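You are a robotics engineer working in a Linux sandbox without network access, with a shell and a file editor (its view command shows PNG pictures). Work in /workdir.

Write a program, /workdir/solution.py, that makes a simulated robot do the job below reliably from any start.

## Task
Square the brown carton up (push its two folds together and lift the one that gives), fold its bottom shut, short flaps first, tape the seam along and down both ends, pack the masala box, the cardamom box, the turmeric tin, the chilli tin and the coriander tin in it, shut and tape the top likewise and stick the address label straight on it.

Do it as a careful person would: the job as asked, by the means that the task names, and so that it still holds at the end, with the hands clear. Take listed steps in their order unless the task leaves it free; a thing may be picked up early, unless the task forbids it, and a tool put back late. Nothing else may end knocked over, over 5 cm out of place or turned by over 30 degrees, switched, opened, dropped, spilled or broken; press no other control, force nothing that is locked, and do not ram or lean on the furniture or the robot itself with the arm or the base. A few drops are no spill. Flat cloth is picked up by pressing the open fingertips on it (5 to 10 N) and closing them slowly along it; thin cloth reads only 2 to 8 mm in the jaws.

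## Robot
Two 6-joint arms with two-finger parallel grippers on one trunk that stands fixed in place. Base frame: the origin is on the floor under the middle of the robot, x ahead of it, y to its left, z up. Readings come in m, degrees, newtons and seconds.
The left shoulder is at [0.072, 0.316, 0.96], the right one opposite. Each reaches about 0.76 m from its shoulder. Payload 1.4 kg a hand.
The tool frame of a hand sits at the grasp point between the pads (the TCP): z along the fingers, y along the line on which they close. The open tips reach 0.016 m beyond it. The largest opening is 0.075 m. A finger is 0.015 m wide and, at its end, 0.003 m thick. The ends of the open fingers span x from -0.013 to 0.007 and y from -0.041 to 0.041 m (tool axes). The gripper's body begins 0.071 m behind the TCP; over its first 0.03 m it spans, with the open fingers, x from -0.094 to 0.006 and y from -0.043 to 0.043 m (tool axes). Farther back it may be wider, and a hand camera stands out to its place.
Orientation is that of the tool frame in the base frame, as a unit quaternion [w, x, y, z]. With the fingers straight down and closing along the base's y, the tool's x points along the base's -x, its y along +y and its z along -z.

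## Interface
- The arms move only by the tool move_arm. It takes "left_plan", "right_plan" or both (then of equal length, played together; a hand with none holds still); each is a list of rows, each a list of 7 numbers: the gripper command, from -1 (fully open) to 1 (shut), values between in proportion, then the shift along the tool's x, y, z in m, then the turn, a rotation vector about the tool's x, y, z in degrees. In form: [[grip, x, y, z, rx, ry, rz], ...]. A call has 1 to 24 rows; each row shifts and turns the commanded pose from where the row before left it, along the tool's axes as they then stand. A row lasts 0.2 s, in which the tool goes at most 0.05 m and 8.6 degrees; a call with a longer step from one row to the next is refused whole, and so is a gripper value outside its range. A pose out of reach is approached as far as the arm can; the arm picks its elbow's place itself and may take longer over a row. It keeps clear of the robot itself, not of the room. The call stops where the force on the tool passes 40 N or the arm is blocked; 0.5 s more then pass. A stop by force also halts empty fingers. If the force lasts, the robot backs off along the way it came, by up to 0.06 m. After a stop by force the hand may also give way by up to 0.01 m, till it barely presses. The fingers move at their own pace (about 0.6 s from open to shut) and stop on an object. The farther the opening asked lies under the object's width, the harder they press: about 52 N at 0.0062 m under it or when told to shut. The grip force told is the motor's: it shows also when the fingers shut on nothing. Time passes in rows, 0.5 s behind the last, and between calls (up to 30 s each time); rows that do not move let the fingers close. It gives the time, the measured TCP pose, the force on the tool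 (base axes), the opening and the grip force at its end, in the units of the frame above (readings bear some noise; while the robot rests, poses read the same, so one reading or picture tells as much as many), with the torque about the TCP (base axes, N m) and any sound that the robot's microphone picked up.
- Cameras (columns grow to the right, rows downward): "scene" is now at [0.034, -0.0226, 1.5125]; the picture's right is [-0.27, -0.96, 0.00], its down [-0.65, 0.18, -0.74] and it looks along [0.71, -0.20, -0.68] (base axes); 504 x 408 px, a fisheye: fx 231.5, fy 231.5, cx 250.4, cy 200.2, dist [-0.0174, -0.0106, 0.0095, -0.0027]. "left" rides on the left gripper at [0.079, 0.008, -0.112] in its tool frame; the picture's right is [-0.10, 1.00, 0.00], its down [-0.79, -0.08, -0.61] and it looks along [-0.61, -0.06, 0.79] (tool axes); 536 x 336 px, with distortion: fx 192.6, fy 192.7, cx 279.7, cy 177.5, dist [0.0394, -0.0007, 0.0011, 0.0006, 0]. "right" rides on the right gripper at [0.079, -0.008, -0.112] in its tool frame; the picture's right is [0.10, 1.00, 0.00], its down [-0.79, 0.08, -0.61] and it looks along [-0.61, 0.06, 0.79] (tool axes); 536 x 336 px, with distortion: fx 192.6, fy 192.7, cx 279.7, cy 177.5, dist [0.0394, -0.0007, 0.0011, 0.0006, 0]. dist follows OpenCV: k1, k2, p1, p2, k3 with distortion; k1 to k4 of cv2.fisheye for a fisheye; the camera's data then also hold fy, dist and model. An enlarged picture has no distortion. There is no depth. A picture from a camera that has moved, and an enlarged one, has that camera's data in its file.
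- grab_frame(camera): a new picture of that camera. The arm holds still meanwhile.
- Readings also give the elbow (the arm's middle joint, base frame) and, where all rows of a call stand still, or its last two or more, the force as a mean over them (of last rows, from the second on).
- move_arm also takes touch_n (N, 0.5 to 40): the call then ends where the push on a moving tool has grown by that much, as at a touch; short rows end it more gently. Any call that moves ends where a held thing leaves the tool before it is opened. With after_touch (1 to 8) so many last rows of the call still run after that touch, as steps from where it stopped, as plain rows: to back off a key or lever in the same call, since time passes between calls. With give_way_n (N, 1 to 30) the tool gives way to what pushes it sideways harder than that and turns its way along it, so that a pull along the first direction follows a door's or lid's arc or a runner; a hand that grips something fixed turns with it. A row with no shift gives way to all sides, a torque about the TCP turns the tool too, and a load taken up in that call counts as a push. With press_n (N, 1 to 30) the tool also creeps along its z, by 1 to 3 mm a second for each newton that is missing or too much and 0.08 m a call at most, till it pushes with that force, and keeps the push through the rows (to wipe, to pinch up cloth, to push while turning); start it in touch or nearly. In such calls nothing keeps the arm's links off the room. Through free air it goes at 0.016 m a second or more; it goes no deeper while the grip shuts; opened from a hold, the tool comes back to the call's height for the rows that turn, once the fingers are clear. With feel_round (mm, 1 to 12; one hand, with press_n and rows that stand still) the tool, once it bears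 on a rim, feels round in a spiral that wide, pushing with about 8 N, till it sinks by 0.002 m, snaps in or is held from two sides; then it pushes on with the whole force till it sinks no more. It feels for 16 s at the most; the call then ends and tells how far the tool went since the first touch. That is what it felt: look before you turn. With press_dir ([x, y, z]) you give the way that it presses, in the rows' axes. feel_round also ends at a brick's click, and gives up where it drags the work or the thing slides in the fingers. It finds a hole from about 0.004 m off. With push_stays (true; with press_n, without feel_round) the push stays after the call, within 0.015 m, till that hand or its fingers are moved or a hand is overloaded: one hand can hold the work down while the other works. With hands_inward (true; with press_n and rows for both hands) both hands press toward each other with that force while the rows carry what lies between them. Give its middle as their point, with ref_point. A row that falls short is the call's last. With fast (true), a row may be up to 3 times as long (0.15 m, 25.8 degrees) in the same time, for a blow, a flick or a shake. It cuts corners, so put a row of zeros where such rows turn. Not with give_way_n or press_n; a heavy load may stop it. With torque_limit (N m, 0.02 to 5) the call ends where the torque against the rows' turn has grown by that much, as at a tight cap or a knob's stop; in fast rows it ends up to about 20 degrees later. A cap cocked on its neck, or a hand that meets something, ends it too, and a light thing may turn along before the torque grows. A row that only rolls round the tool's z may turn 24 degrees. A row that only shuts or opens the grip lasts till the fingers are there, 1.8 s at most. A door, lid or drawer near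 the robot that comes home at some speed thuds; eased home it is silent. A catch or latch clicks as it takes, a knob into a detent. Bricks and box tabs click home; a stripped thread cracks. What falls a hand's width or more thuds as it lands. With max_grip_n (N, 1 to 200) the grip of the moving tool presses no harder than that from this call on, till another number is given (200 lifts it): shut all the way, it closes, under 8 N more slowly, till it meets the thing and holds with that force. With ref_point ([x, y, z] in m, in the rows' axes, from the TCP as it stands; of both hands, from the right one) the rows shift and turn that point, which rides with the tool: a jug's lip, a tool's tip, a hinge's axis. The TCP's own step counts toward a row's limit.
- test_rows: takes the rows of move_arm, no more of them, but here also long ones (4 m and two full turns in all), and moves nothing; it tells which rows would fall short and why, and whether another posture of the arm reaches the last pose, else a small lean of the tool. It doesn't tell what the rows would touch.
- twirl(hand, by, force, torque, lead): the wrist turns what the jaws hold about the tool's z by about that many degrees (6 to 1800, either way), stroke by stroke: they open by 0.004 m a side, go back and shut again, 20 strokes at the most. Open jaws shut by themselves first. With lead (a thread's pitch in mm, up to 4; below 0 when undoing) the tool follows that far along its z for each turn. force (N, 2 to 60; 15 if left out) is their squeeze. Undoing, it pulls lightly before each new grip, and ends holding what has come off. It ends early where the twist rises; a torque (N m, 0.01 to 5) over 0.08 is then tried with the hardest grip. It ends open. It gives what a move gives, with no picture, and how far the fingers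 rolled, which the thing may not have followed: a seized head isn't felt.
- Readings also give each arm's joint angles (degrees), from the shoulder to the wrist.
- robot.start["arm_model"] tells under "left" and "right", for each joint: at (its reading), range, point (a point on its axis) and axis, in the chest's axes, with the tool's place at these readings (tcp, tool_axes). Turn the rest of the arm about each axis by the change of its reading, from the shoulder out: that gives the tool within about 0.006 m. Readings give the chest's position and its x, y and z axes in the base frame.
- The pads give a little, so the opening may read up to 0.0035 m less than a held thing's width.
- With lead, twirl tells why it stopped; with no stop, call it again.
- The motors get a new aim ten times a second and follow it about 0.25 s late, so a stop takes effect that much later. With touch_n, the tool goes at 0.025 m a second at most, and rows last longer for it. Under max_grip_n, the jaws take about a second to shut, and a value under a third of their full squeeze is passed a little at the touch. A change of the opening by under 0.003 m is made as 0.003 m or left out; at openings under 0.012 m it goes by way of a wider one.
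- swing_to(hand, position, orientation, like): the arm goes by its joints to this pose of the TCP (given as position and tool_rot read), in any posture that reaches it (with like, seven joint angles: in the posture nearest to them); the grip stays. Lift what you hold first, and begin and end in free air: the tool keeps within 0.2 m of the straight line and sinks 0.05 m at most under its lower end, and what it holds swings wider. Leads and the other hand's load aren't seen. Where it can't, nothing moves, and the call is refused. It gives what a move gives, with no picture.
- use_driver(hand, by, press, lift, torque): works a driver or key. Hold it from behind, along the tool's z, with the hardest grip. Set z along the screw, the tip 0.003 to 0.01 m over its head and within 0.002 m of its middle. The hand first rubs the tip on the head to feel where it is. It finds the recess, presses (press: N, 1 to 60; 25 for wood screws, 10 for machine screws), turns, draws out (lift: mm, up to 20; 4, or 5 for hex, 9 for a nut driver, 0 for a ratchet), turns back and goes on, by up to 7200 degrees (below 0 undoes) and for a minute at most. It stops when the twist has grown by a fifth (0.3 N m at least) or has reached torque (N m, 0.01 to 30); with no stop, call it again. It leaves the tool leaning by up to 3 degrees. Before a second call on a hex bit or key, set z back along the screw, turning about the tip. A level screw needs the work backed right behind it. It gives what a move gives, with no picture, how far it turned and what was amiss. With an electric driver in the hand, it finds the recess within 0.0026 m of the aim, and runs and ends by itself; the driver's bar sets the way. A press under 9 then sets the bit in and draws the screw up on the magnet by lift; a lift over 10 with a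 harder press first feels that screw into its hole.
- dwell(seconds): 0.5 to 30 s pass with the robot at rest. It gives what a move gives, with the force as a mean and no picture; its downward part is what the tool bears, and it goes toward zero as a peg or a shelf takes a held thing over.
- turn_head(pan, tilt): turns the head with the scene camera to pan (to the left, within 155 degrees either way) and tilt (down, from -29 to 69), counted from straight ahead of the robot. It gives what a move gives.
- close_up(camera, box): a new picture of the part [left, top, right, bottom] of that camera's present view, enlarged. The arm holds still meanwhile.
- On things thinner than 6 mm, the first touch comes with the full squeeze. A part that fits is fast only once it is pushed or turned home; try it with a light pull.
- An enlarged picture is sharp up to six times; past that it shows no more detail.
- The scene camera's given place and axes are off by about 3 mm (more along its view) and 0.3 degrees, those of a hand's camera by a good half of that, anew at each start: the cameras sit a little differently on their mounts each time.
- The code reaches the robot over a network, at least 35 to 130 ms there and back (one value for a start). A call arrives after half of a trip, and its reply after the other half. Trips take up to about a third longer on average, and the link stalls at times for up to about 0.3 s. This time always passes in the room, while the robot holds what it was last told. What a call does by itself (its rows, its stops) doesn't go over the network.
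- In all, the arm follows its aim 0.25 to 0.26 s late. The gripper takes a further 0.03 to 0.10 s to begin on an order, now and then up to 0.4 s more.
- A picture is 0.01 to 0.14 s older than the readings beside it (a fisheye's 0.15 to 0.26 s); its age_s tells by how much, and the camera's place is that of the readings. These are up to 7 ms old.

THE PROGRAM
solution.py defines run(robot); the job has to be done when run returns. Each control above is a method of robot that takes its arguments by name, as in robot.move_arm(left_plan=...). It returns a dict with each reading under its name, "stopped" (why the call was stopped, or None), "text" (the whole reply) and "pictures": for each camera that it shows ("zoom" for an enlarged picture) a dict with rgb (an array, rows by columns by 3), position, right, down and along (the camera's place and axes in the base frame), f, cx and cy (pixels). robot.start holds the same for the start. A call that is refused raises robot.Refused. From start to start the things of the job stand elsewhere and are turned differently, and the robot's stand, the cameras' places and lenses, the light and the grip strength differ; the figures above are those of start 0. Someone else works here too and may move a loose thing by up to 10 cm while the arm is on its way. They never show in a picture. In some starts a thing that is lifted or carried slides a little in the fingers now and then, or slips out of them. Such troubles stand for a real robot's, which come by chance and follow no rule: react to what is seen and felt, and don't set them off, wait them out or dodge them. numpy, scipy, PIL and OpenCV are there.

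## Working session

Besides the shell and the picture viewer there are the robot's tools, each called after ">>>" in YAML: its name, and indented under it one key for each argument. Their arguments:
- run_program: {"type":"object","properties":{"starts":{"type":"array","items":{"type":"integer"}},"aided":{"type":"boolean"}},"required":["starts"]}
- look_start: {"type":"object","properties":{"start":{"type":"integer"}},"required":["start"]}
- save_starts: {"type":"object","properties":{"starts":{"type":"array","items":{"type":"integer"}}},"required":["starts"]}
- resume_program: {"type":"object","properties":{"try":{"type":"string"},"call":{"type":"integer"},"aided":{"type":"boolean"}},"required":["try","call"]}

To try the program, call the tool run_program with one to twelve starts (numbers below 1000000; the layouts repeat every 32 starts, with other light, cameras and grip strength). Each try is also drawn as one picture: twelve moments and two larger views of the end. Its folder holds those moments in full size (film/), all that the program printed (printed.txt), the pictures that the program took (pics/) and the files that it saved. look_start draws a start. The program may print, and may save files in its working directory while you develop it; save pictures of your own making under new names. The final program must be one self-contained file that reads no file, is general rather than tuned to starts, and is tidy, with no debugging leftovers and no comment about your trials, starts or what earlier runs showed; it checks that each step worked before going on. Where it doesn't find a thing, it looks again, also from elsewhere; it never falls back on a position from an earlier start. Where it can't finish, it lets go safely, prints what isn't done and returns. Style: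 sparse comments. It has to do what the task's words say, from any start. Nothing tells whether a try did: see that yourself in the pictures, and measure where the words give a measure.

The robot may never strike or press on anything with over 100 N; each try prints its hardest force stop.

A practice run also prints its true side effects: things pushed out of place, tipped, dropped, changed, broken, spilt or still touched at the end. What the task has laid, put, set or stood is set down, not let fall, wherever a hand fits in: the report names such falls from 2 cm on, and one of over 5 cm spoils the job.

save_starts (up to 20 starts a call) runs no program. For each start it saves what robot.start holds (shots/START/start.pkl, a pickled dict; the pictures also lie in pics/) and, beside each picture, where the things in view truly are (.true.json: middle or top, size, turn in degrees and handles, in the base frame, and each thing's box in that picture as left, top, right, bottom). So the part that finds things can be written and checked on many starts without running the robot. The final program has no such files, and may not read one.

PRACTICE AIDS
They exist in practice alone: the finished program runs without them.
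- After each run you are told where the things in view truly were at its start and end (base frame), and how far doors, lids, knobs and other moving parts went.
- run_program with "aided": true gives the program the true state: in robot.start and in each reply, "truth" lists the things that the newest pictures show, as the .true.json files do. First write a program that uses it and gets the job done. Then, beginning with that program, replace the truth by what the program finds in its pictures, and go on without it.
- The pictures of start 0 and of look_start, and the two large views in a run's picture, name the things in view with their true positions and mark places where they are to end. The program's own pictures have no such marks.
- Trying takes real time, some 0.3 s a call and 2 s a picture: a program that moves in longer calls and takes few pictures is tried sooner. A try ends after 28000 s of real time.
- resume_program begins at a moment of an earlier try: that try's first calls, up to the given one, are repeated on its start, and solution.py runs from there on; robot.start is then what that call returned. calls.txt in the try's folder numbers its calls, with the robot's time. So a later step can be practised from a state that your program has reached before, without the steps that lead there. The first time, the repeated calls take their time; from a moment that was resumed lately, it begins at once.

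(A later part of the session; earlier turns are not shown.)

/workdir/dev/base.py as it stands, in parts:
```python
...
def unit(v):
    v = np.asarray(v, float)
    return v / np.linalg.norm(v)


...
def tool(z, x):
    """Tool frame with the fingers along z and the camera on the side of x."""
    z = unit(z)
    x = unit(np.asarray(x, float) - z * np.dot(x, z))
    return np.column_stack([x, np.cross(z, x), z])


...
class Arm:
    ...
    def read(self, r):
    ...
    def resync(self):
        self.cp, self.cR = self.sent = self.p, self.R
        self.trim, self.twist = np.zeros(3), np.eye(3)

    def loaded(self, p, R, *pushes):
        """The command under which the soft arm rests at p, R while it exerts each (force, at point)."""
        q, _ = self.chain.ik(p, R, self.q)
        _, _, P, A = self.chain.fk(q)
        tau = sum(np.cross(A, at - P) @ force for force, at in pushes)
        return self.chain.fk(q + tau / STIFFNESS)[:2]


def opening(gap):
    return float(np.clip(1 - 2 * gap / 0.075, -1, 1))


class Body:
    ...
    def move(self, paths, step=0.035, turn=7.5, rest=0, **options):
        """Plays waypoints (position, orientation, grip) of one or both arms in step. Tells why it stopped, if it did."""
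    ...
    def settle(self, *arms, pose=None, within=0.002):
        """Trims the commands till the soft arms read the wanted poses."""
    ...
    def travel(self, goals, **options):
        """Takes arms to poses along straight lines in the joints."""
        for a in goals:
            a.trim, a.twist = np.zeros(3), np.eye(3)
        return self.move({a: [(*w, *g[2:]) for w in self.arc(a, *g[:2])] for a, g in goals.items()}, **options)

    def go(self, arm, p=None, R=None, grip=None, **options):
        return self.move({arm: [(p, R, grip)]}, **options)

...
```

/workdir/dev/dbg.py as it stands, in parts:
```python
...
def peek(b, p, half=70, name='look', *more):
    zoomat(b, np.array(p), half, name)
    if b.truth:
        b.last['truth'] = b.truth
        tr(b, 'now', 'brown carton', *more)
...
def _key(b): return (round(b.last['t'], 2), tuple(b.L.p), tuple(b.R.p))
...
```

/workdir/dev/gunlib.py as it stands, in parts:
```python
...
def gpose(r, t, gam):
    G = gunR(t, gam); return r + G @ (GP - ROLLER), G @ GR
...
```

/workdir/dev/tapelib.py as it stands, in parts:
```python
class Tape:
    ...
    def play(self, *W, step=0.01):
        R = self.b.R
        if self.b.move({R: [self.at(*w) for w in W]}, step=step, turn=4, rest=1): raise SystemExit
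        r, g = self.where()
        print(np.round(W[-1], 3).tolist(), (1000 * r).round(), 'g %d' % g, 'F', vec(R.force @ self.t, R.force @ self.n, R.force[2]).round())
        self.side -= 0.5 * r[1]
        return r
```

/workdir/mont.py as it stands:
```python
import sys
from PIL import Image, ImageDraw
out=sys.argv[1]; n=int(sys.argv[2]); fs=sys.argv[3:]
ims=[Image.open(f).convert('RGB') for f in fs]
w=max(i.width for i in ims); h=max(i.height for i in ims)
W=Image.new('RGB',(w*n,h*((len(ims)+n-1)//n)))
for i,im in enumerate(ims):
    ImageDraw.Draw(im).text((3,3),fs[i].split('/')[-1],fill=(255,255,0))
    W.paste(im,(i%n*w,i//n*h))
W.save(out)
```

```bash
cd /workdir; for f in dbg.py boxlib.py gunlib.py tapelib.py mk.sh e19.py e20.py; do echo "=== $f"; cat dev/$f; done
```

```text
=== dbg.py

# ---- development helpers ----
from PIL import Image
import pickle, time
np.set_printoptions(precision=4, suppress=True, linewidth=200)
NPIC = [0]
def save(v, name):
    NPIC[0] += 1
    Image.fromarray(v.rgb if hasattr(v, 'rgb') else v).save('p%02d_%s.png' % (NPIC[0], name))
    if hasattr(v, 'rgb'):
        pickle.dump(v.__dict__, open('p%02d_%s.pkl' % (NPIC[0], name), 'wb'))
def zoomat(b, p, half, name, cam='scene', view=None):
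    v = view or getattr(b, 'sceneview', None) if cam == 'scene' else view
    if v is None:
        v = b.frame(cam)
        if cam == 'scene': b.sceneview = v
    u = v.project(p)
    h, w = v.rgb.shape[:2]
    u = np.clip(u, half, [w - half, h - half])
    r = b.robot.close_up(camera=cam, box=[float(u[0] - half), float(u[1] - half), float(u[0] + half), float(u[1] + half)])
    b.truth = r.get('truth')
    z = View(r['pictures']['zoom']); save(z, name); return z
def st(b, tag, *arms):
    for a in arms or (b.L, b.R):
        print(tag, a.name[0], 't', b.last['t'], 'p', a.p, 'e', (1000 * (a.p - a.cp)).round(1), turn_between(a.cR, a.R).round(1), 'F', a.force, 'gap', a.gap, a.squeeze, b.last['stopped'] or '', b.last.get('sound', '') or '')
def tr(b, *keys, truth=None):
    T = truth or b.last.get('truth') or []
    out = []
    for t in T:
        n = t['name'].replace('brown carton ', '')
        if 'now' in t and (not keys or 'now' in keys):
            out.append('%s=%.0f' % (''.join(w[0] for w in n.split()), t['now']))
        elif any(k == t['name'] for k in keys):
            out.append('%s %s yaw %s tilt %s' % (n, t.get('centre', t.get('top')), t.get('yaw'), t.get('tilt')))
    print('   truth:', '; '.join(sorted(out)))
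def thing(b, name):
    for t in b.last.get('truth') or []:
        if t['name'] == name: return t
_take = Body.take
_KNOWN = ('stopped', 'text', 't', 'truth', 'pictures', 'chest', 'head pan', '_position', '_tool_rot', '_contact_force', '_mean force', '_wrist_torque', '_finger_gap', '_gripper_force', '_joint angles', '_elbow', 'joints allow')
NCALL = [0]
def _logtake(self, r):
    for k in r:
        if k != 't' and not any(s in k for s in _KNOWN if s != 't'):
            print('   [t=%s] %s: %s' % (r.get('t'), k, r[k]))
    if r.get('stopped'): print('   [t=%s] STOP %s' % (r.get('t'), r['stopped']))
    return _take(self, r)
Body.take = _logtake
_KNOWN += ('stops so far',)
def peek(b, p, half=70, name='look', *more):
    zoomat(b, np.array(p), half, name)
    if b.truth:
        b.last['truth'] = b.truth
        tr(b, 'now', 'brown carton', *more)
import glob, copy
STATES = {}
_move = Body.move
def _key(b): return (round(b.last['t'], 2), tuple(b.L.p), tuple(b.R.p))
def _logmove(self, *a, **k):
    r = _move(self, *a, **k)
    STATES[_key(self)] = copy.deepcopy(([(x.cp, x.cR, x.sent, x.trim, x.twist, x.grip) for x in (self.L, self.R)], getattr(self, 'memo', {})))
    pickle.dump(STATES, open('state.pkl', 'wb'))
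    return r
Body.move = _logmove
_init = Body.__init__
def _restore(self, robot):
    _init(self, robot); self.memo = {}
    if self.last['t'] > 0.5:
        for f in sorted(glob.glob('/workdir/runs/*/state.pkl'))[::-1]:
            S = pickle.load(open(f, 'rb'))
            if _key(self) in S:
                arms, self.memo = S[_key(self)]
                for x, s in zip((self.L, self.R), arms): x.cp, x.cR, x.sent, x.trim, x.twist, x.grip = s
                return print('restored from', f)
        print('no saved state')
Body.__init__ = _restore
=== boxlib.py
def frame(b, sign=1):
    w = thing(b, 'brown carton')
    d = rot(Z, w['yaw'] + 90 * sign) @ X
    c = np.array(w['centre']) + 0.075 * d
    c[2] = 0
    n = d if d @ vec(0.6, 0.8, 0) > 0 else -d
    return c, np.cross(Z, n), n
=== gunlib.py
ROLLER = vec(0.1425, -0.0505, 0)
def gunR(t, g):
    fw = -Z * np.cos(np.radians(g)) - t * np.sin(np.radians(g)); tr = -t * np.cos(np.radians(g)) + Z * np.sin(np.radians(g))
    return np.column_stack([fw, tr, np.cross(fw, tr)])
def names(T): return [t['name'] for t in T or []]
GP, GR = vec(-0.047, -0.0178, -0.002), rot(Y, -15) @ tool(-Z, X)
def gpose(r, t, gam):
    G = gunR(t, gam); return r + G @ (GP - ROLLER), G @ GR
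def gunerr(b):
    g = thing(b, 'red tape gun'); R = b.R
    if not g: return print('   gun unseen')
    G = R.R @ GR.T; o = R.p - G @ GP
    c, h = np.array(g['centre']), np.array(g['handles'][0])
    h0 = o + G @ vec(-0.0927, -0.0178, 0)
    print('   gun err centre', (1000 * (c - o)).round(), 'handle', (1000 * (h - h0)).round(), 'tilt', g['tilt'], g['yaw'], g['foot_top_z'])
    return (c - o) + ((c - o) - (h - h0)) * 1.5
def gunspheres(p, Rt):
    G = Rt @ GR.T
    s = [(x, -0.0178, 0, 0.017) for x in np.linspace(-0.14, -0.03, 6)]
    s += [(0.037 + 0.04 * np.cos(a), 0.0085 + 0.04 * np.sin(a), z, 0.015) for a in np.linspace(0, 6, 12) for z in (-0.015, 0.015)]
    s += [(x, y, z, 0.012) for x, y in ((0.1425, -0.0505), (0.12, -0.04), (0.1, -0.03)) for z in (-0.018, 0.018)]
    s = np.array(s); s[:, :3] = p + (s[:, :3] - GP) @ G.T
    return s
=== tapelib.py
class Tape:
    def __init__(self, b, top, t):
        self.b, self.top, self.t, self.n = b, top, t, np.cross(t, Z)
        self.side = 0.0
    def pose(self, s, h, gam):
        return gpose(self.top + s * self.t + h * Z, self.t, gam)
    def at(self, s, h, ft, fz, gam):
        r = self.top + s * self.t + h * Z + self.side * self.n
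        G = gunR(self.t, gam)
        return self.b.R.loaded(*gpose(r, self.t, gam), (ft * self.t - fz * Z, r), (5 * Z, r + G @ (vec(0.02, 0, 0) - ROLLER)))
    def where(self):
        R, t = self.b.R, self.t
        G = R.R @ GR.T; r = R.p + G @ (ROLLER - GP) - self.top
        return vec(r @ t, r @ self.n, r[2]), np.degrees(np.arctan2(-G[:, 0] @ t, -G[2, 0]))
    def play(self, *W, step=0.01):
        R = self.b.R
        if self.b.move({R: [self.at(*w) for w in W]}, step=step, turn=4, rest=1): raise SystemExit
        r, g = self.where()
        print(np.round(W[-1], 3).tolist(), (1000 * r).round(), 'g %d' % g, 'F', vec(R.force @ self.t, R.force @ self.n, R.force[2]).round())
        self.side -= 0.5 * r[1]
        return r
=== mk.sh
#!/bin/bash
cd /workdir/dev; cat base.py dbg.py "$@" > /workdir/solution.py; python3 -m py_compile /workdir/solution.py
=== e19.py
def run(robot):
    b = Body(robot); L, R = b.L, b.R
    c, t, n = vec(0.394, 0.017, 0), rot(Z, 152) @ X, rot(Z, 62) @ X
    g = thing(b, 'red tape gun')
    gc = np.array(g['centre']); G = rot(Z, g['yaw'])
    h = gc + G @ GP
    b.travel({R: (h + 0.1 * Z, G @ GR, -1)}); b.go(R, h + 0.05 * Z, step=0.015); b.settle(R)
    b.go(R, h, step=0.01); b.go(R, grip=1)
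    b.go(R, R.cp + 0.12 * Z - 0.03 * Y, step=0.02)
    top = c + 0.919 * Z
    T = Tape(b, top.copy(), t); play = T.play
    RL = tool(-Z - 0.6 * t, t); pl = top + 0.06 * t - 0.014 * RL[:, 2]
    b.travel({R: gpose(top - 0.17 * t - 0.05 * Z - 0.12 * n, t, 0), L: (pl + 0.08 * Z, RL, opening(0.06))}); b.settle(L)
    b.move({L: [L.loaded(pl + 0.004 * Z, RL, (-14 * Z, pl))]}, step=0.01, rest=2); st(b, 'pin', L)
    play((-0.16, -0.05, 0, 0, 0), step=0.015); b.settle(R, pose=T.pose(-0.16, -0.05, 0)); T.side = 0; print('trim', R.trim)
    peek(b, top - 0.1 * t + 0.1 * Z, 70); e = gunerr(b)
    T.top -= e if e is not None else 0
    r = play((-0.124, -0.05, 4, 0, 0)); T.top += (r[0] + 0.124) * t
    r = play((-0.124, -0.02, 3, -1, 0), (-0.124, 0.02, 2.2, -1, 8))
    r = play((-0.1, 0.012, 0.3, 6, 12)); T.top += (r[2] - 0.012) * Z
    r = play((-0.05, 0.012, 1, 6, 15))
    b.go(L, L.cp + 0.06 * Z + 0.02 * t, step=0.01); L.resync()
    z = unit(-Z - 1.4 * n - 0.4 * t); RL = tool(z, -Z); pl = c + 0.919 * Z + 0.06 * n - 0.014 * z
    b.move({L: [(L.cp + 0.1 * n,)]}); b.travel({L: (pl + 0.03 * Z + 0.03 * n, RL, opening(0.04))}); b.go(L, pl + 0.02 * Z); b.settle(L)
    b.move({L: [L.loaded(pl, RL, (-14 * Z, pl))]}, step=0.008, rest=2)
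    play((0.02, 0.012, 1, 6, 30)); r = play((0.09, 0.012, 1, 5, 47)); T.top += (r[2] - 0.012) * Z
    for s in np.arange(0.108, 0.16, 0.006):
        r = play((s, 0.012, 1, 4, 47))
        if r[2] < 0.001: break
    r = play((0.124, -0.012, -3, 1, 47)); r = play((0.124, -0.05, -3, 1, 47))
    peek(b, top + 0.05 * t, 60)
    b.heard = []
    for g in (40, 33, 26, 19, 12):
        play((0.124, -0.05, -3, 0, g))
        if 'snap' in b.heard: break
    play((0.17, -0.05, 0, 0, g)); play((0.17, 0.05, 0, 0, 0))
    b.go(L, L.cp + 0.06 * Z + 0.04 * n, step=0.01)
    b.travel({R: gpose(top - 0.2 * n + 0.02 * Z, t, 0)})
    peek(b, top, 55)
=== e20.py
def run(robot):
    b = Body(robot); L, R = b.L, b.R
    b.move({a: [(a.p + vec(0, a.side * 0.06, 0.05),)] for a in (L, R)}); b.travel({R: (vec(0.33, -0.3, 0.97), down())})
    peek(b, (0.38, 0.02, 0.9)); c, t, n = frame(b)
    def grip(c, n, dz=0):
        t = np.cross(Z, n); z = unit(-Z - 0.6 * t)
        return c + 0.075 * n + vec(0, 0, 0.975 + dz), tool(z, t)
    p, Rg = grip(c, n)
    b.travel({L: (p - 0.06 * Rg[:, 2], Rg, -0.3)})
    b.go(L, p, step=0.01); b.go(L, grip=1)
    C = vec(0.45, 0.03, 0)
    way = [grip(c + (C - c) * s, rot(Z, 1 + 62 * s) @ X, 0.015) for s in np.linspace(0, 1, 8)]
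    b.move({L: way + [grip(C, rot(Z, 63) @ X, -0.002)]}, step=0.012, turn=5)
    b.go(L, grip=-0.3); b.go(L, L.cp - 0.06 * L.cR[:, 2])
    peek(b, (0.43, 0.02, 0.9)); c, t, n = frame(b); print(c, t, n)
    def tip(arm, a, r=0.057):
        d = -arm.side * n; h = c - 0.075 * d + 0.917 * Z
        Rt = tool(-Z + 0.7 * d - (0.55 if arm is L else 0.1) * t, t)
        a = np.radians(a)
        return h + r * (np.sin(a) * d + np.cos(a) * Z) + 0.006 * (np.sin(a) * Z - np.cos(a) * d) - 0.014 * Rt[:, 2], Rt, 1
    b.travel({a: (tip(a, -25)[0] + 0.03 * Z, tip(a, -25)[1], 1) for a in (L, R)})
    b.move({k: [tip(k, a) for a in np.linspace(-25, 97, 10)] for k in (L, R)}, step=0.012, rest=2); tr(b, 'now')
    b.move({k: [tip(k, a) for a in np.linspace(97, -10, 6)] for k in (L, R)}, step=0.015)
    b.travel({R: (vec(0.33, -0.3, 0.95), down())})
    gc, G = vec(0.438, -0.281, 0.769), rot(Z, 2)
    h = gc + G @ vec(-0.085, -0.0178, -0.003); Rg = down(2)
    b.move({R: [(h + vec(0, 0, 0.1), Rg, -1), (h + 0.05 * Z,)]}); b.settle(R); b.go(R, h, step=0.01); b.go(R, grip=1)
    b.go(R, R.cp + 0.08 * Z, step=0.02)
    b.move({R: [(vec(0.3, -0.14, 0.85), down(-40)), (vec(0.3, -0.14, 0.8),)]}, step=0.02); b.settle(R); b.go(R, vec(0.3, -0.14, 0.766), step=0.01)
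    b.go(R, grip=-1); b.go(R, R.cp + 0.1 * Z)
    g = thing(b, 'red tape gun'); print(g)
    gc = np.array(g['centre']); G = rot(Z, g['yaw'])
    h = gc + G @ GP
    b.travel({R: (h + 0.1 * Z, G @ GR, -1)}); b.go(R, h + 0.05 * Z, step=0.015); b.settle(R)
    b.go(R, h, step=0.01); b.go(R, grip=1)
    b.go(R, R.cp + 0.12 * Z - 0.03 * Y, step=0.02)
    peek(b, (0.43, 0.02, 0.9)); c, t, n = frame(b)
    top = c + 0.919 * Z
    T = Tape(b, top.copy(), t); play = T.play
    RL = tool(-Z - 0.6 * t, t); pl = top + 0.06 * t - 0.014 * RL[:, 2]
    b.travel({R: gpose(top - 0.16 * t - 0.05 * Z - 0.12 * n, t, 0), L: (pl + 0.08 * Z, RL, opening(0.06))}); b.settle(L)
    b.move({L: [L.loaded(pl + 0.004 * Z, RL, (-14 * Z, pl))]}, step=0.01, rest=2); st(b, 'pin', L)
    play((-0.15, -0.05, 0, 0, 0), step=0.015); b.settle(R, pose=T.pose(-0.15, -0.05, 0)); T.side = 0
    peek(b, top - 0.1 * t + 0.1 * Z, 70); e = gunerr(b)
    b.memo.update(c=c, t=t, n=n, top=top - e)
    b.go(R)
```

View /workdir/start0/pics/000_scene.png

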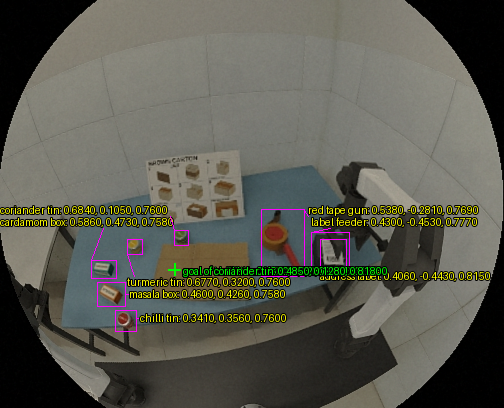

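```bash
cd /workdir; ls runs/036_start28 runs/035_start28; tail -30 runs/035_start28/printed.txt; cat shots/28/pics/000_scene.true.json | python3 -c "
import json,sys
for t in json.load(sys.stdin): print(t)"
```

```text
runs/035_start28:
calls.txt
film
film.png
p01_look.pkl
p01_look.png
p02_look.pkl
p02_look.png
p03_look.pkl
p03_look.png
pics
printed.txt
solution.py

runs/036_start28:
calls.txt
film
film.png
p01_look.pkl
p01_look.png
p02_look.pkl
p02_look.png
p03_look.pkl
p03_look.png
p04_look.pkl
p04_look.png
pics
printed.txt
solution.py
state.pkl
pin l t 256.4 p [0.3242 0.0576 0.9352] e [ 13.7 -11.2  16.8] [ 0.1 -5.3 -1. ] F [-2.43  1.96 22.4 ] gap 0.0591 0.0  
[-0.16, -0.05, 0.0, 0.0, 0.0] [-162.   -4.  -48.] g 0 F [ 5. -4. -5.]
trim [-0.0004  0.0014 -0.0063]
   truth: bbf=90; brown carton [0.356, -0.052, 0.866] yaw -28.0 tilt 90; btf=0; bw=93; fbf=90; ftf=1; lbf=91; ltf=-0; lw=87; rbf=92
   gun err centre [-0. -4. -3.] handle [ 7. -5. -2.] tilt 88 175.0 [0.85, 1.166]
   [t=264.1] heard: rip
[-0.124, -0.05, 4.0, 0.0, 0.0] [-121.   -6.  -58.] g -1 F [-9.  4. -3.]
[-0.124, 0.02, 2.2, -1.0, 8.0] [-100.    7.   17.] g 3 F [-2.  2. -5.]
   [t=268.7] heard: snap, rip
[-0.1, 0.012, 0.3, 6.0, 12.0] [-88.  -1.   8.] g 9 F [-3.  1.  7.]
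   [t=270.9] heard: rip
[-0.05, 0.012, 1.0, 6.0, 15.0] [-45.   6.  14.] g 13 F [-3.  2.  7.]
   [t=287.0] heard: rip, rip
[0.02, 0.012, 1.0, 6.0, 30.0] [26.  7. 17.] g 28 F [-2.  3.  6.]
   [t=290.4] heard: rip, rip
[0.09, 0.012, 1.0, 5.0, 47.0] [96. -1. 16.] g 45 F [-1. -1.  4.]
   [t=291.5] heard: rip
[0.108, 0.012, 1.0, 4.0, 47.0] [118.  -0.  12.] g 44 F [-3. -2.  0.]
[0.114, 0.012, 1.0, 4.0, 47.0] [134.  -8.  -7.] g 41 F [-2. -2. -5.]
[0.124, -0.012, -3.0, 1.0, 47.0] [131. -11. -24.] g 44 F [ 2. -0. -2.]
[0.124, -0.05, -3.0, 1.0, 47.0] [131.  -7. -60.] g 44 F [ 2. -1. -1.]
   truth: bbf=90; brown carton [0.354, -0.055, 0.866] yaw -27.0 tilt 90; btf=-2; bw=93; fbf=90; lbf=91; lw=87; rbf=92; rw=87
   [t=297.0] heard: snap
[0.124, -0.05, -3.0, 0.0, 40.0] [131.   3. -56.] g 37 F [ 6. -1. -6.]
[0.17, -0.05, 0.0, 0.0, 40.0] [179.   6. -51.] g 37 F [-4. -4. -6.]
[0.17, 0.05, 0.0, 0.0, 0.0] [171.  14.  58.] g -1 F [ 0. -4. -8.]
   truth: bbf=90; brown carton [0.357, -0.051, 0.866] yaw -27.0 tilt 90; btf=0; bw=93; fbf=90; lbf=91; lw=87; rbf=92; rw=87
time_s
things
```

```bash
cd /workdir/dev; cat > e21.py <<'EOF'
def run(robot):
    b = Body(robot); L, R = b.L, b.R
    m = b.memo; c, t, n, top = m['c'], m['t'], m['n'], m['top']
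    T = Tape(b, top.copy(), t); play = T.play
    r = play((-0.124, -0.05, 7, 0, 0)); T.top += (r[0] + 0.124) * t
    r = play((-0.124, -0.03, 7, -1, 0))
    r = play((-0.124, -0.03 - r[2] - 0.03 + 0.022, 7, -1, 0)); h = -0.008 - r[2] - 0.016
    r = play((-0.124, -0.010, 0, -1, 0))
    r = play((-0.124, 0.02, 0, -1, 5), (-0.103, 0.02, 0, 0, 10))
    r = play((-0.103, 0.012, 0.3, 7, 12)); T.top += (r[2] - 0.012) * Z
    r = play((-0.05, 0.012, 1, 7, 15))
    b.go(L, L.cp + 0.06 * Z + 0.02 * t, step=0.01); L.resync()
    z = unit(-Z - 1.4 * n - 0.4 * t); RL = tool(z, -Z); pl = c + 0.919 * Z + 0.06 * n - 0.014 * z
    b.move({L: [(L.cp + 0.1 * n,)]}); b.travel({L: (pl + 0.03 * Z + 0.03 * n, RL, opening(0.04))}); b.go(L, pl + 0.02 * Z); b.settle(L)
    b.move({L: [L.loaded(pl, RL, (-14 * Z, pl))]}, step=0.008, rest=2)
    play((0.02, 0.012, 1, 7, 30)); r = play((0.08, 0.012, 1, 7, 50)); T.top += (r[2] - 0.012) * Z
    b.memo.update(top=T.top.copy(), side=T.side); b.go(R)
    r = play((0.18 - r[0], 0.012, 1, 7, 54))
    r = play((0.1, 0.02, 0, 0, 54))
    r = play((0.13, 0.02, 0, 0, 54), (0.13, -0.006, 0, 0, 54))
    r = play((0.124, -0.006, -7, 0, 54)); r = play((0.124, -0.05, -7, 1, 54))
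    peek(b, top + 0.05 * t, 60)
    b.heard = []
    for g in (46, 40, 33, 26, 19, 12):
        play((0.124, -0.05, -5, 0, g))
        if 'snap' in b.heard: break
    play((0.17, -0.05, 0, 0, g)); play((0.17, 0.05, 0, 0, 0))
    b.go(L, L.cp + 0.06 * Z + 0.04 * n, step=0.01)
    b.travel({R: gpose(top - 0.2 * n + 0.02 * Z, t, 0)})
    peek(b, top, 55)
EOF
./mk.sh boxlib.py gunlib.py tapelib.py e21.py
```

```text
(no output)
```

>>> resume_program:
  try: "036_start28"
  call: 128
  aided: true

```text
start 28: the program crashed; ended at 260 s after 0 calls; force stops 0; side effects: spice carton back bottom is still touched; spice carton front bottom is still touched; tape gun is still touched; picture: runs/037_start28/film.png
truly, at the start (base frame, m): brown carton middle [0.415, 0.075, 0.742], turned -90.0 degrees; masala box middle [0.49, 0.444, 0.758], turned -144.0 degrees; brown carton inside top [0.37, 0.075, 0.818], turned -90.0 degrees; cardamom box middle [0.553, 0.277, 0.758], turned 27.0 degrees; turmeric tin middle [0.27, 0.364, 0.76], turned -55.0 degrees; chilli tin middle [0.374, 0.37, 0.76], turned 18.0 degrees; coriander tin middle [0.624, 0.187, 0.76], turned -115.0 degrees; address label middle [0.405, -0.43, 0.815], turned -90.0 degrees; label feeder middle [0.431, -0.43, 0.777], turned -90.0 degrees; red tape gun middle [0.438, -0.281, 0.769], turned 2.0 degrees; brown carton left bottom flap middle [0.33, 0.11, 0.748], turned to 0.0 degrees (shut 90.0, open 0.0); brown carton left wall middle [0.415, 0.11, 0.748], turned to 2.0 degrees (shut 90.0, open 0.0); brown carton front bottom flap middle [0.326, 0.075, 0.742], turned to 0.0 degrees (shut 90.0, open 0.0); brown carton left top flap middle [0.5, 0.11, 0.748], turned to 0.0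 degrees (shut 90.0, open 0.0); brown carton right bottom flap middle [0.33, -0.11, 0.744], turned to -0.0 degrees (shut 90.0, open 0.0); brown carton front top flap middle [0.504, 0.075, 0.742], turned to 0.0 degrees (shut 90.0, open 0.0)
truly, at the end (base frame, m): brown carton middle [0.405, -0.055, 0.866], turned -28.0 degrees; masala box middle [0.49, 0.444, 0.758], turned -144.0 degrees; brown carton inside top [0.441, 0.012, 0.911], turned -28.0 degrees; cardamom box middle [0.553, 0.277, 0.758], turned 27.0 degrees; turmeric tin middle [0.27, 0.364, 0.76], turned -55.0 degrees; chilli tin middle [0.374, 0.37, 0.76], turned 18.0 degrees; address label middle [0.405, -0.43, 0.815], turned -90.0 degrees; brown carton left bottom flap middle [0.379, 0.045, 0.913], turned to 90.9 degrees (shut 90.0, open 0.0); red tape gun middle [0.617, -0.084, 1.007], turned 177.0 degrees; brown carton left wall middle [0.346, 0.064, 0.866], turned to 87.4 degrees (shut 90.0, open 0.0); brown carton front bottom flap middle [0.423, -0.022, 0.917], turned to 90.3 degrees (shut 90.0, open 0.0); brown carton back bottom flap middle [0.466, 0.043, 0.917], turned to 90.4 degrees (shut 90.0, open 0.0); brown carton back wall middle [0.484, 0.077, 0.866], turned to 92.6 degrees (shut 90.0, open 0.0); brown carton left top flap middle [0.346, 0.064, 0.782], turned to -0.0 degrees (shut 90.0, open 0.0); brown carton right bottom flap middle [0.51, -0.023, 0.912], turned to 92.2 degrees (shut 90.0, open 0.0); brown carton right wall middle [0.543, -0.043, 0.866], turned to 87.4 degrees (shut 90.0, open 0.0)
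truly, parts that move: brown carton left bottom flap turns from 90 (shut) to 0 (open) degrees: 0 at the start, 0 to 90.9 on the way, 90.9 at the end; brown carton left wall turns from 90 (shut) to 0 (open) degrees: 2 at the start, 2 to 88.4 on the way, 87.4 at the end; brown carton front bottom flap turns from 90 (shut) to 0 (open) degrees: 0 at the start, -1.4 to 90.3 on the way, 90.3 at the end; brown carton left top flap turns from 90 (shut) to 0 (open) degrees: 0 at the start, 0 to 0 on the way, -0 at the end; brown carton right bottom flap turns from 90 (shut) to 0 (open) degrees: -0 at the start, -0 to 92.4 on the way, 92.2 at the end; brown carton front top flap turns from 90 (shut) to 0 (open) degrees: 0 at the start, -3.5 to 0.1 on the way, -1 at the end; brown carton right wall turns from 90 (shut) to 0 (open) degrees: 88.4 at the start, 87.4 to 88.4 on the way, 87.4 at the end; brown carton back bottom flap turns from 90 (shut) to 0 (open) degrees: -4.9 at the start, -4.9 to 90.4 on the way, 90.4 at the end
no saved state
Traceback (most recent call last):
  File "solution.py", line 417, in run
    m = b.memo; c, t, n, top = m['c'], m['t'], m['n'], m['top']
                               ~^^^^^
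KeyError: 'c'
```

```bash
cd /workdir; tail -4 runs/036_start28/calls.txt | cut -c1-200; python3 -c "
import pickle
S=pickle.load(open('runs/036_start28/state.pkl','rb'))
for k in list(S)[-3:]: print(k, S[k][1])"
```

```text
125 257.9 s move_arm
126 258.9 s move_arm
127 259.0 s close_up
128 259.9 s move_arm
(257.9, (np.float64(0.3695), np.float64(0.0526), np.float64(0.9346)), (np.float64(0.6037), np.float64(-0.0703), np.float64(1.0621))) {}
(258.9, (np.float64(0.3696), np.float64(0.0526), np.float64(0.9346)), (np.float64(0.6038), np.float64(-0.0716), np.float64(1.0592))) {}
(259.9, (np.float64(0.3696), np.float64(0.0526), np.float64(0.9346)), (np.float64(0.6039), np.float64(-0.0718), np.float64(1.059))) {'c': array([0.44021037, 0.01222107, 0.        ]), 't': array([-0.88294759,  0.46947156,  0.        ]), 'n': array([0.46947156, 0.88294759, 0.        ]), 'top': array([0.45363422, 0.01473587, 0.92643141])}
```

```bash
cd /workdir/dev; python3 - <<'EOF'
s=open('dbg.py').read()
old=s[s.index("        for f in sorted(glob.glob('/workdir/runs/*/state.pkl'))"):s.index("        print('no saved state')")]
new='''        me = _key(self); best = (1e9, None, None)
        for f in sorted(glob.glob('/workdir/runs/*/state.pkl'))[::-1][:60]:
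            for k, v in pickle.load(open(f, 'rb')).items():
                d = abs(k[0] - me[0]) * 0.002 + np.abs(np.array(k[1:]) - np.array(me[1:])).sum()
                if d < best[0] - 1e-9: best = (d, f, v)
        if best[0] < 0.01:
            arms, self.memo = best[2]
            for x, s in zip((self.L, self.R), arms): x.cp, x.cR, x.sent, x.trim, x.twist, x.grip = s
            return print('restored from', best[1], round(best[0], 4), me[0])
'''
open('dbg.py','w').write(s.replace(old,new))
EOF
./mk.sh boxlib.py gunlib.py tapelib.py e21.py
```

```text
(no output)
```

>>> resume_program:
  try: "036_start28"
  call: 128
  aided: true

```text
start 28: the program ran to its end; ended at 317 s after 32 calls; force stops 0; side effects: tape gun is still touched; picture: runs/038_start28/film.png
truly, at the start (base frame, m): brown carton middle [0.415, 0.075, 0.742], turned -90.0 degrees; masala box middle [0.49, 0.444, 0.758], turned -144.0 degrees; brown carton inside top [0.37, 0.075, 0.818], turned -90.0 degrees; cardamom box middle [0.553, 0.277, 0.758], turned 27.0 degrees; turmeric tin middle [0.27, 0.364, 0.76], turned -55.0 degrees; chilli tin middle [0.374, 0.37, 0.76], turned 18.0 degrees; coriander tin middle [0.624, 0.187, 0.76], turned -115.0 degrees; address label middle [0.405, -0.43, 0.815], turned -90.0 degrees; label feeder middle [0.431, -0.43, 0.777], turned -90.0 degrees; red tape gun middle [0.438, -0.281, 0.769], turned 2.0 degrees; brown carton left bottom flap middle [0.33, 0.11, 0.748], turned to 0.0 degrees (shut 90.0, open 0.0); brown carton left wall middle [0.415, 0.11, 0.748], turned to 2.0 degrees (shut 90.0, open 0.0); brown carton front bottom flap middle [0.326, 0.075, 0.742], turned to 0.0 degrees (shut 90.0, open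 0.0); brown carton left top flap middle [0.5, 0.11, 0.748], turned to 0.0 degrees (shut 90.0, open 0.0); brown carton right bottom flap middle [0.33, -0.11, 0.744], turned to -0.0 degrees (shut 90.0, open 0.0); brown carton front top flap middle [0.504, 0.075, 0.742], turned to 0.0 degrees (shut 90.0, open 0.0)
truly, at the end (base frame, m): brown carton middle [0.421, -0.075, 0.866], turned -23.0 degrees; masala box middle [0.49, 0.444, 0.758], turned -144.0 degrees; brown carton inside top [0.451, -0.005, 0.911], turned -23.0 degrees; cardamom box middle [0.553, 0.277, 0.758], turned 27.0 degrees; turmeric tin middle [0.27, 0.364, 0.76], turned -55.0 degrees; chilli tin middle [0.374, 0.37, 0.76], turned 18.0 degrees; coriander tin middle [0.624, 0.187, 0.76], turned -115.0 degrees; address label middle [0.405, -0.43, 0.815], turned -90.0 degrees; red tape gun middle [0.399, -0.192, 1.08], turned 177.0 degrees; brown carton back bottom flap middle [0.473, 0.028, 0.917], turned to 90.3 degrees (shut 90.0, open 0.0); brown carton back wall middle [0.488, 0.063, 0.866], turned to 92.6 degrees (shut 90.0, open 0.0); brown carton left bottom flap middle [0.386, 0.022, 0.913], turned to 90.6 degrees (shut 90.0, open 0.0); brown carton right bottom flap middle [0.523, -0.034, 0.912], turned to 92.0 degrees (shut 90.0, open 0.0); brown carton front bottom flap middle [0.436, -0.04, 0.917], turned to 90.2 degrees (shut 90.0, open 0.0); brown carton left wall middle [0.352, 0.038, 0.866], turned to 87.4 degrees (shut 90.0, open 0.0); brown carton back top flap middle [0.488, 0.062, 0.778], turned to 1.0 degrees (shut 90.0, open 0.0)
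truly, parts that move: brown carton left bottom flap turns from 90 (shut) to 0 (open) degrees: 0 at the start, 0 to 90.9 on the way, 90.6 at the end; brown carton left wall turns from 90 (shut) to 0 (open) degrees: 2 at the start, 2 to 87.4 on the way, 87.4 at the end; brown carton front bottom flap turns from 90 (shut) to 0 (open) degrees: 0 at the start, 0 to 90.3 on the way, 90.2 at the end; brown carton left top flap turns from 90 (shut) to 0 (open) degrees: 0 at the start, 0 to 0 on the way, -0 at the end; brown carton right bottom flap turns from 90 (shut) to 0 (open) degrees: -0 at the start, -0 to 92.2 on the way, 92 at the end; brown carton front top flap turns from 90 (shut) to 0 (open) degrees: 0 at the start, 0 to 0 on the way, 0 at the end; brown carton back bottom flap turns from 90 (shut) to 0 (open) degrees: 90.4 at the start, 90.3 to 90.4 on the way, 90.3 at the end; brown carton back wall turns from 90 (shut) to 0 (open) degrees: 92.6 at the start, 92.6 to 92.6 on the way, 92.6 at the end
restored from /workdir/runs/036_start28/state.pkl 0.0005 259.9
[-0.124, -0.05, 7.0, 0.0, 0.0] [-117.   -9.  -59.] g -2 F [-11.   1.  -4.]
   [t=263.4] heard: rip
[-0.124, -0.03, 7.0, -1.0, 0.0] [-124.   -0.  -38.] g 0 F [-8. -0. -7.]
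   [t=264.8] heard: rip
[-0.124, -0.0, 7.0, -1.0, 0.0] [-43. -14.   4.] g -14 F [ 4. -3. -4.]
   [t=266.6] heard: rip
[-0.124, -0.01, 0.0, -1.0, 0.0] [-115.   17.    4.] g -1 F [ 2. -2.  1.]
[-0.103, 0.02, 0.0, 0.0, 10.0] [-98.  -1.  16.] g 8 F [-5.  4. -2.]
   [t=270.9] heard: rip
[-0.103, 0.012, 0.3, 7.0, 12.0] [-92.  -3.   6.] g 9 F [-3.  2.  8.]
   [t=273.0] heard: rip
[-0.05, 0.012, 1.0, 7.0, 15.0] [-47.   7.  13.] g 13 F [-4.  2.  8.]
   [t=289.2] heard: rip, rip
[0.02, 0.012, 1.0, 7.0, 30.0] [24.  6. 16.] g 28 F [-2.  2.  6.]
   [t=292.6] heard: rip, rip
[0.08, 0.012, 1.0, 7.0, 50.0] [87. -4. 16.] g 48 F [-1. -2.  6.]
[0.093, 0.012, 1.0, 7.0, 54.0] [97. -7. 12.] g 52 F [-1. -3.  6.]
   [t=296.3] heard: rip
[0.1, 0.02, 0.0, 0.0, 54.0] [108.  -4.  19.] g 51 F [-2. -3. -6.]
[0.13, -0.006, 0.0, 0.0, 54.0] [136.  -6.  -9.] g 51 F [-1.  1. -2.]
   [t=300.0] heard: rip
[0.124, -0.006, -7.0, 0.0, 54.0] [118. -13.  -6.] g 53 F [ 4. -1. -4.]
   [t=301.8] heard: rip
[0.124, -0.05, -7.0, 1.0, 54.0] [116. -13. -54.] g 54 F [ 5. -1. -2.]
   truth: bbf=90; brown carton [0.416, -0.067, 0.866] yaw -25.0 tilt 90; btf=1; bw=93; fbf=90; lbf=91; lw=87; rbf=92
[0.124, -0.05, -5.0, 0.0, 46.0] [110.   1. -46.] g 47 F [ 3. -1. -7.]
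   [t=305.1] heard: snap
[0.124, -0.05, -5.0, 0.0, 40.0] [111.   4. -45.] g 41 F [ 4. -1. -6.]
[0.17, -0.05, 0.0, 0.0, 40.0] [179.  13. -50.] g 37 F [-1. -5. -5.]
[0.17, 0.05, 0.0, 0.0, 0.0] [171.  15.  58.] g -1 F [ 2. -5. -9.]
   [t=314.0] left hand out of reach, approached as far as the arm can: row 8 (row 8: joint 4 at its end (1 is at the shoulder); short by 0.006 m and 0.0 degrees)
   truth: bbf=90; brown carton [0.421, -0.075, 0.866] yaw -23.0 tilt 90; btf=1; bw=93; fbf=90; lbf=91; lw=87; rbf=92
```

```bash
cd /workdir; ls runs/038_start28 runs/038_start28/film; python3 mont.py /tmp/a.png 2 runs/038_start28/p0*.png
```

```text
runs/038_start28:
calls.txt
film
film.png
p01_look.pkl
p01_look.png
p02_look.pkl
p02_look.png
pics
printed.txt
solution.py
state.pkl

runs/038_start28/film:
00_259s.png
01_259s.png
02_273s.png
03_273s.png
04_273s.png
05_289s.png
06_289s.png
07_302s.png
08_302s.png
09_302s.png
10_317s.png
11_317s.png
```

View /tmp/a.png

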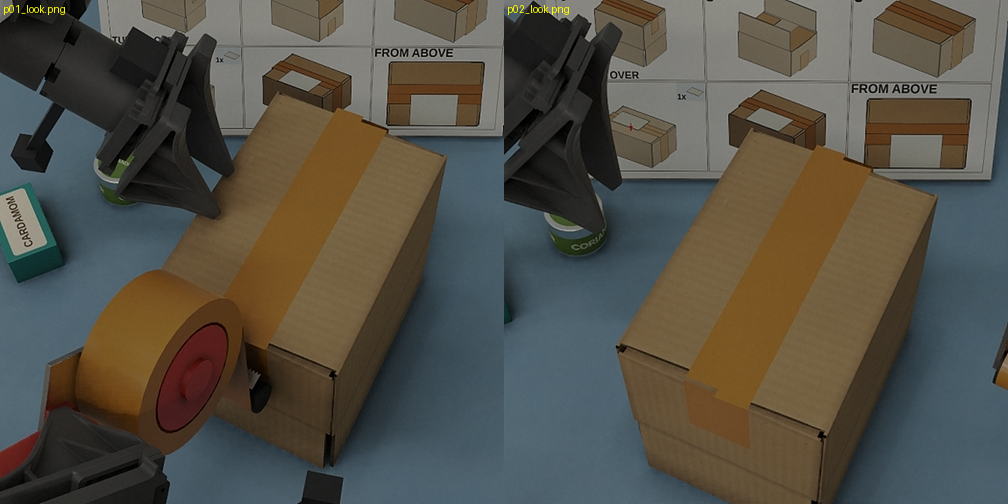

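View /workdir/runs/038_start28/film.png

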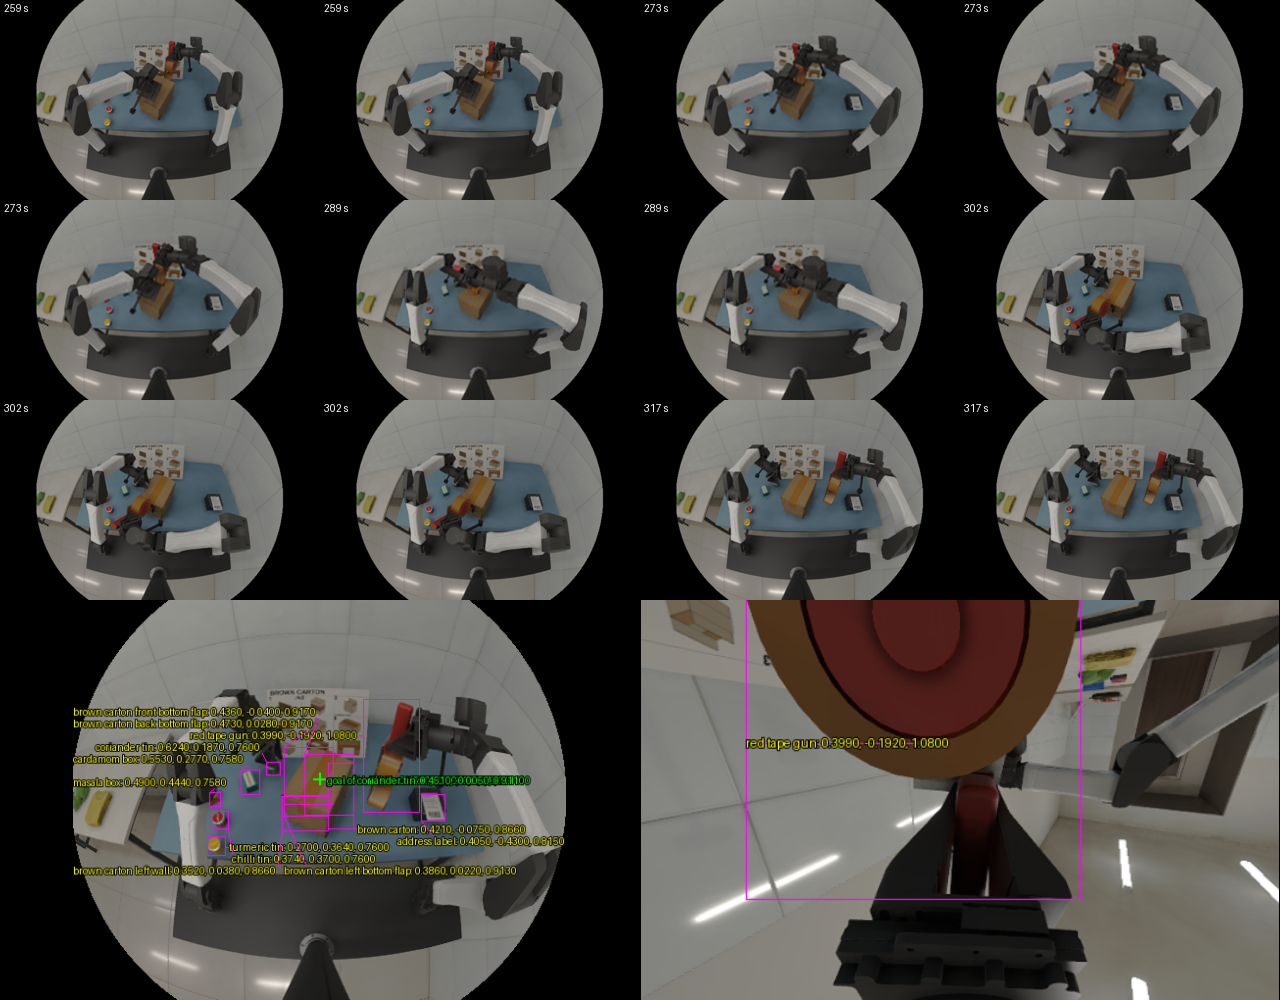

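```bash
cd /workdir/dev; for f in e10.py e13.py e15.py off.py; do echo "=== $f"; cat $f; done
```

```text
=== e10.py
def run(robot):
    b = Body(robot); L, R = b.L, b.R
    b.head(0, 58)
    x = 0.405
    RL = rot(X, -40) @ rot(Y, -5) @ down(); RR = rot(X, 8) @ rot(Y, -5) @ down()
    l = vec(x, 0.212, 0.751)
    b.move({L: [(l + 0.1 * Z, RL, 1), (l + 0.024 * Z,)], R: [(vec(x, -0.199, 0.86), RR, 1), (vec(x, -0.199, 0.775),)]})
    b.move({L: [(l,)], R: [(vec(x, -0.199, 0.757),)]}, step=0.005)
    b.go(R, R.cp + 0.02 * Y, step=0.008); tr(b, 'now', 'brown carton')
    def ang():
        w = thing(b, 'brown carton left wall') or thing(b, 'brown carton right wall')
        return w and w['now']
    def hold(F): return [L.loaded(l, RL, -F * Y - (8 + 0.3 * F) * Z)]
    tip = R.cp.copy()
    b.move({R: [R.loaded(tip, RR, 8 * Y)], L: hold(8)}, step=0.005, turn=2)
    tip[1] = R.p[1]
    for F in (12, 18, 22, 26, 30):
        b.move({R: [R.loaded(tip + 0.025 * Z, RR, F * Y)], L: hold(F)}, step=0.005, turn=2, rest=1)
        print(F, 'R', R.p[1:], R.force[1:], 'L', L.p[1:], L.force[1:], ang(), thing(b, 'brown carton')['foot_top_z'])
        if ang() > 5: break
    def fold(th):
        a = np.radians(th); return tip + vec(0, 0.15 * (1 - np.cos(a)), 0.15 * np.sin(a) - 0.005)
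    for th in (25, 45, 70, 85):
        b.move({R: [R.loaded(fold(th), RR, 5 * Y)], L: hold(5)}, step=0.008, turn=3, rest=1)
        print(th, 'R', R.p[1:], R.force[1:], 'L', L.p[1:], L.force[1:], ang(), thing(b, 'brown carton')['foot_top_z'])
    b.move({R: [(fold(60), RR), (fold(40),), (fold(20) - 0.02 * Y,)], L: hold(2)}, step=0.01); tr(b, 'now', 'brown carton')
    zoomat(b, vec(0.4, 0.05, 0.8), 70, 'free'); tr(b, 'now', 'brown carton', truth=b.truth)
    c = thing(b, 'brown carton')['centre']; th0 = ang()
    B = vec(x, c[1] - 0.11, 0.7435)
    RF = rot(X, 15) @ rot(Y, -10) @ down()
    def corner(th):
        a = np.radians(th); return B + vec(0, -0.15 * np.cos(a) - 0.002, 0.15 * np.sin(a) + 0.003)
    def hook(th, dz=0.0):
        return corner(th) - 0.0045 * RF[:, 2] + 0.02 * RF[:, 1] + dz * Z
    b.move({R: [(R.cp + 0.08 * Z,), (hook(th0, 0.03) - 0.01 * Y, RF, opening(0.04)), (hook(th0) - 0.01 * Y,)]}, step=0.015)
    for th in (45, 65, 85):
        b.move({R: [R.loaded(hook(th), RF, 3 * Y - (th - 45) / 8 * Z)], L: hold(3)}, step=0.008, turn=3, rest=1)
        print(th, 'R', R.p[1:], R.force[1:], 'L', L.p[1:], L.force[1:], ang(), thing(b, 'brown carton')['centre'])
    b.move({L: [(l + vec(0, 0.04, 0.04), RL), (l + vec(0, 0.12, 0.18),)]}); tr(b, 'now', 'brown carton')
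    for th in (105, 125, 145):
        b.move({R: [R.loaded(hook(th), RF, 2 * Y - 5 * Z)]}, step=0.008, turn=3, rest=1)
        zoomat(b, vec(0.4, 0.1, 0.8), 70, 'over'); b.last['truth'] = b.truth
        print(th, 'R', R.p[1:], R.force[1:], ang(), thing(b, 'brown carton')['centre'])
    b.move({R: [(hook(120), RF), (hook(95, 0.005),), (hook(75, 0.01),), (hook(75, 0.06) - 0.15 * Y,)]}, step=0.01)
    zoomat(b, vec(0.4, 0.05, 0.8), 70, 'free'); tr(b, 'now', 'brown carton', truth=b.truth)
=== e13.py
def run(robot):
    b = Body(robot); L, R = b.L, b.R
    s = 30
    def Rg(F):
        z = F @ rot(Z, s) @ X; return tool(z, -np.cross(F @ Z, z))
    R0 = Rg(rot(Y, 25)); g = vec(0.298, 0.03, 0.897)
    b.move({R: [(vec(0.26, -0.1, 1.02),)], L: [(vec(0.33, 0.36, 1.0), down())]})
    b.move({R: b.arc(R, g - 0.06 * R0[:, 2], R0)}); b.go(R, grip=-0.3)
    b.go(R, g, step=0.01)
    b.go(R, grip=1)
    b.go(R, g + 0.13 * Z, Rg(rot(Y, 45)), step=0.015)
    e = vec(0.35 + 0.079, 0.0, 0.984)
    b.move({R: b.arc(R, e + 0.04 * Z, Rg(rot(Y, 88)))}, step=0.015, turn=4)
    b.go(R, e, step=0.008); peek(b, (0.35, 0.0, 0.9))
    b.go(R, grip=0); b.go(R, R.cp + vec(0, -0.03, 0.05)); b.move({R: b.arc(R, vec(0.3, -0.2, 1.02), down())}); peek(b, (0.35, 0.0, 0.9))
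    def hinge(name):
        t = thing(b, 'brown carton %s bottom flap' % name); print(t); return np.array(t['pivot'])
    hr, hl = hinge('right'), hinge('left')
    u = unit(hl - hr); w = np.cross(u, Z)
    def tip(arm, a, r=0.056):
        h, d = (hl, -u) if arm is L else (hr, u)
        Rt = rot(w, -12 * arm.side) @ rot(Y, -8) @ down(np.degrees(np.arctan2(w[1], w[0])))
        a = np.radians(a)
        return h + r * (np.sin(a) * d + np.cos(a) * Z) + 0.008 * (np.sin(a) * Z - np.cos(a) * d) - 0.014 * Rt[:, 2] - 0.02 * w, Rt, 1
    b.move({a: [(tip(a, -30)[0] + 0.04 * Z - 0.02 * Y * -a.side, tip(a, -30)[1], 1), tip(a, -30)] for a in (L, R)}, step=0.02)
    for top in (45, 90, 140):
        b.move({k: [tip(k, a) for a in np.linspace(-15, top, top // 12)] for k in (L, R)}, step=0.015, rest=2); st(b, top); peek(b, (0.35, 0.0, 0.9))
        b.move({k: [tip(k, a) for a in np.linspace(top, -20, 6)] for k in (L, R)}, step=0.015); peek(b, (0.35, 0.0, 0.9))
=== e15.py
def run(robot):
    b = Body(robot); L, R = b.L, b.R
    peek(b, (0.35, 0.0, 0.9))
    def hinge(name):
        t = thing(b, 'brown carton %s bottom flap' % name); return np.array(t['pivot'])
    hr, hl = hinge('right'), hinge('left')
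    u = unit(hl - hr); w = np.cross(u, Z)
    def tip(arm, a, r=0.056):
        h, d = (hl, -u) if arm is L else (hr, u)
        Rt = tool(-Z + d * np.tan(np.radians(np.interp(a, (0, 100, 150), (40, 35, 17)))), -d)
        a = np.radians(a)
        return h + r * (np.sin(a) * d + np.cos(a) * Z) + 0.008 * (np.sin(a) * Z - np.cos(a) * d) - 0.014 * Rt[:, 2], Rt, 1
    b.move({k: [tip(k, a) for a in (-20, 20, 40)] for k in (L, R)}, step=0.015)
    for top, wait in ((125, 30), (125, 0), (125, 0), (155, 0), (170, 0), (185, 0)):
        if b.move({k: [tip(k, a) for a in np.linspace(50, top, top // 12)] for k in (L, R)}, step=0.015, rest=3): break
        st(b, top)
        if wait: b.take(robot.dwell(seconds=wait)); st(b, top)
        peek(b, (0.35, 0.0, 0.9))
        b.move({k: [tip(k, a) for a in np.linspace(top, 40, 6)] for k in (L, R)}, step=0.015); peek(b, (0.35, 0.0, 0.9))
    b.take(robot.dwell(seconds=30)); peek(b, (0.35, 0.0, 0.9))
=== off.py
import sys; sys.path.insert(0,'/workdir/dev')
from base import *
import pickle
np.set_printoptions(precision=3, suppress=True, linewidth=200)
S=pickle.load(open('/workdir/shots/4/start.pkl','rb'))
L,R=Arm('left',S),Arm('right',S)
def loadview(f):
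    v=View.__new__(View); v.__dict__.update(pickle.load(open(f,'rb'))); return v
def chk(a,p,Rm,tag=''):
    q,m=solve(a,np.array(p,float),Rm); print(tag,a.name,np.array(p),np.degrees(q).round(0),round(m,1)); return m
```

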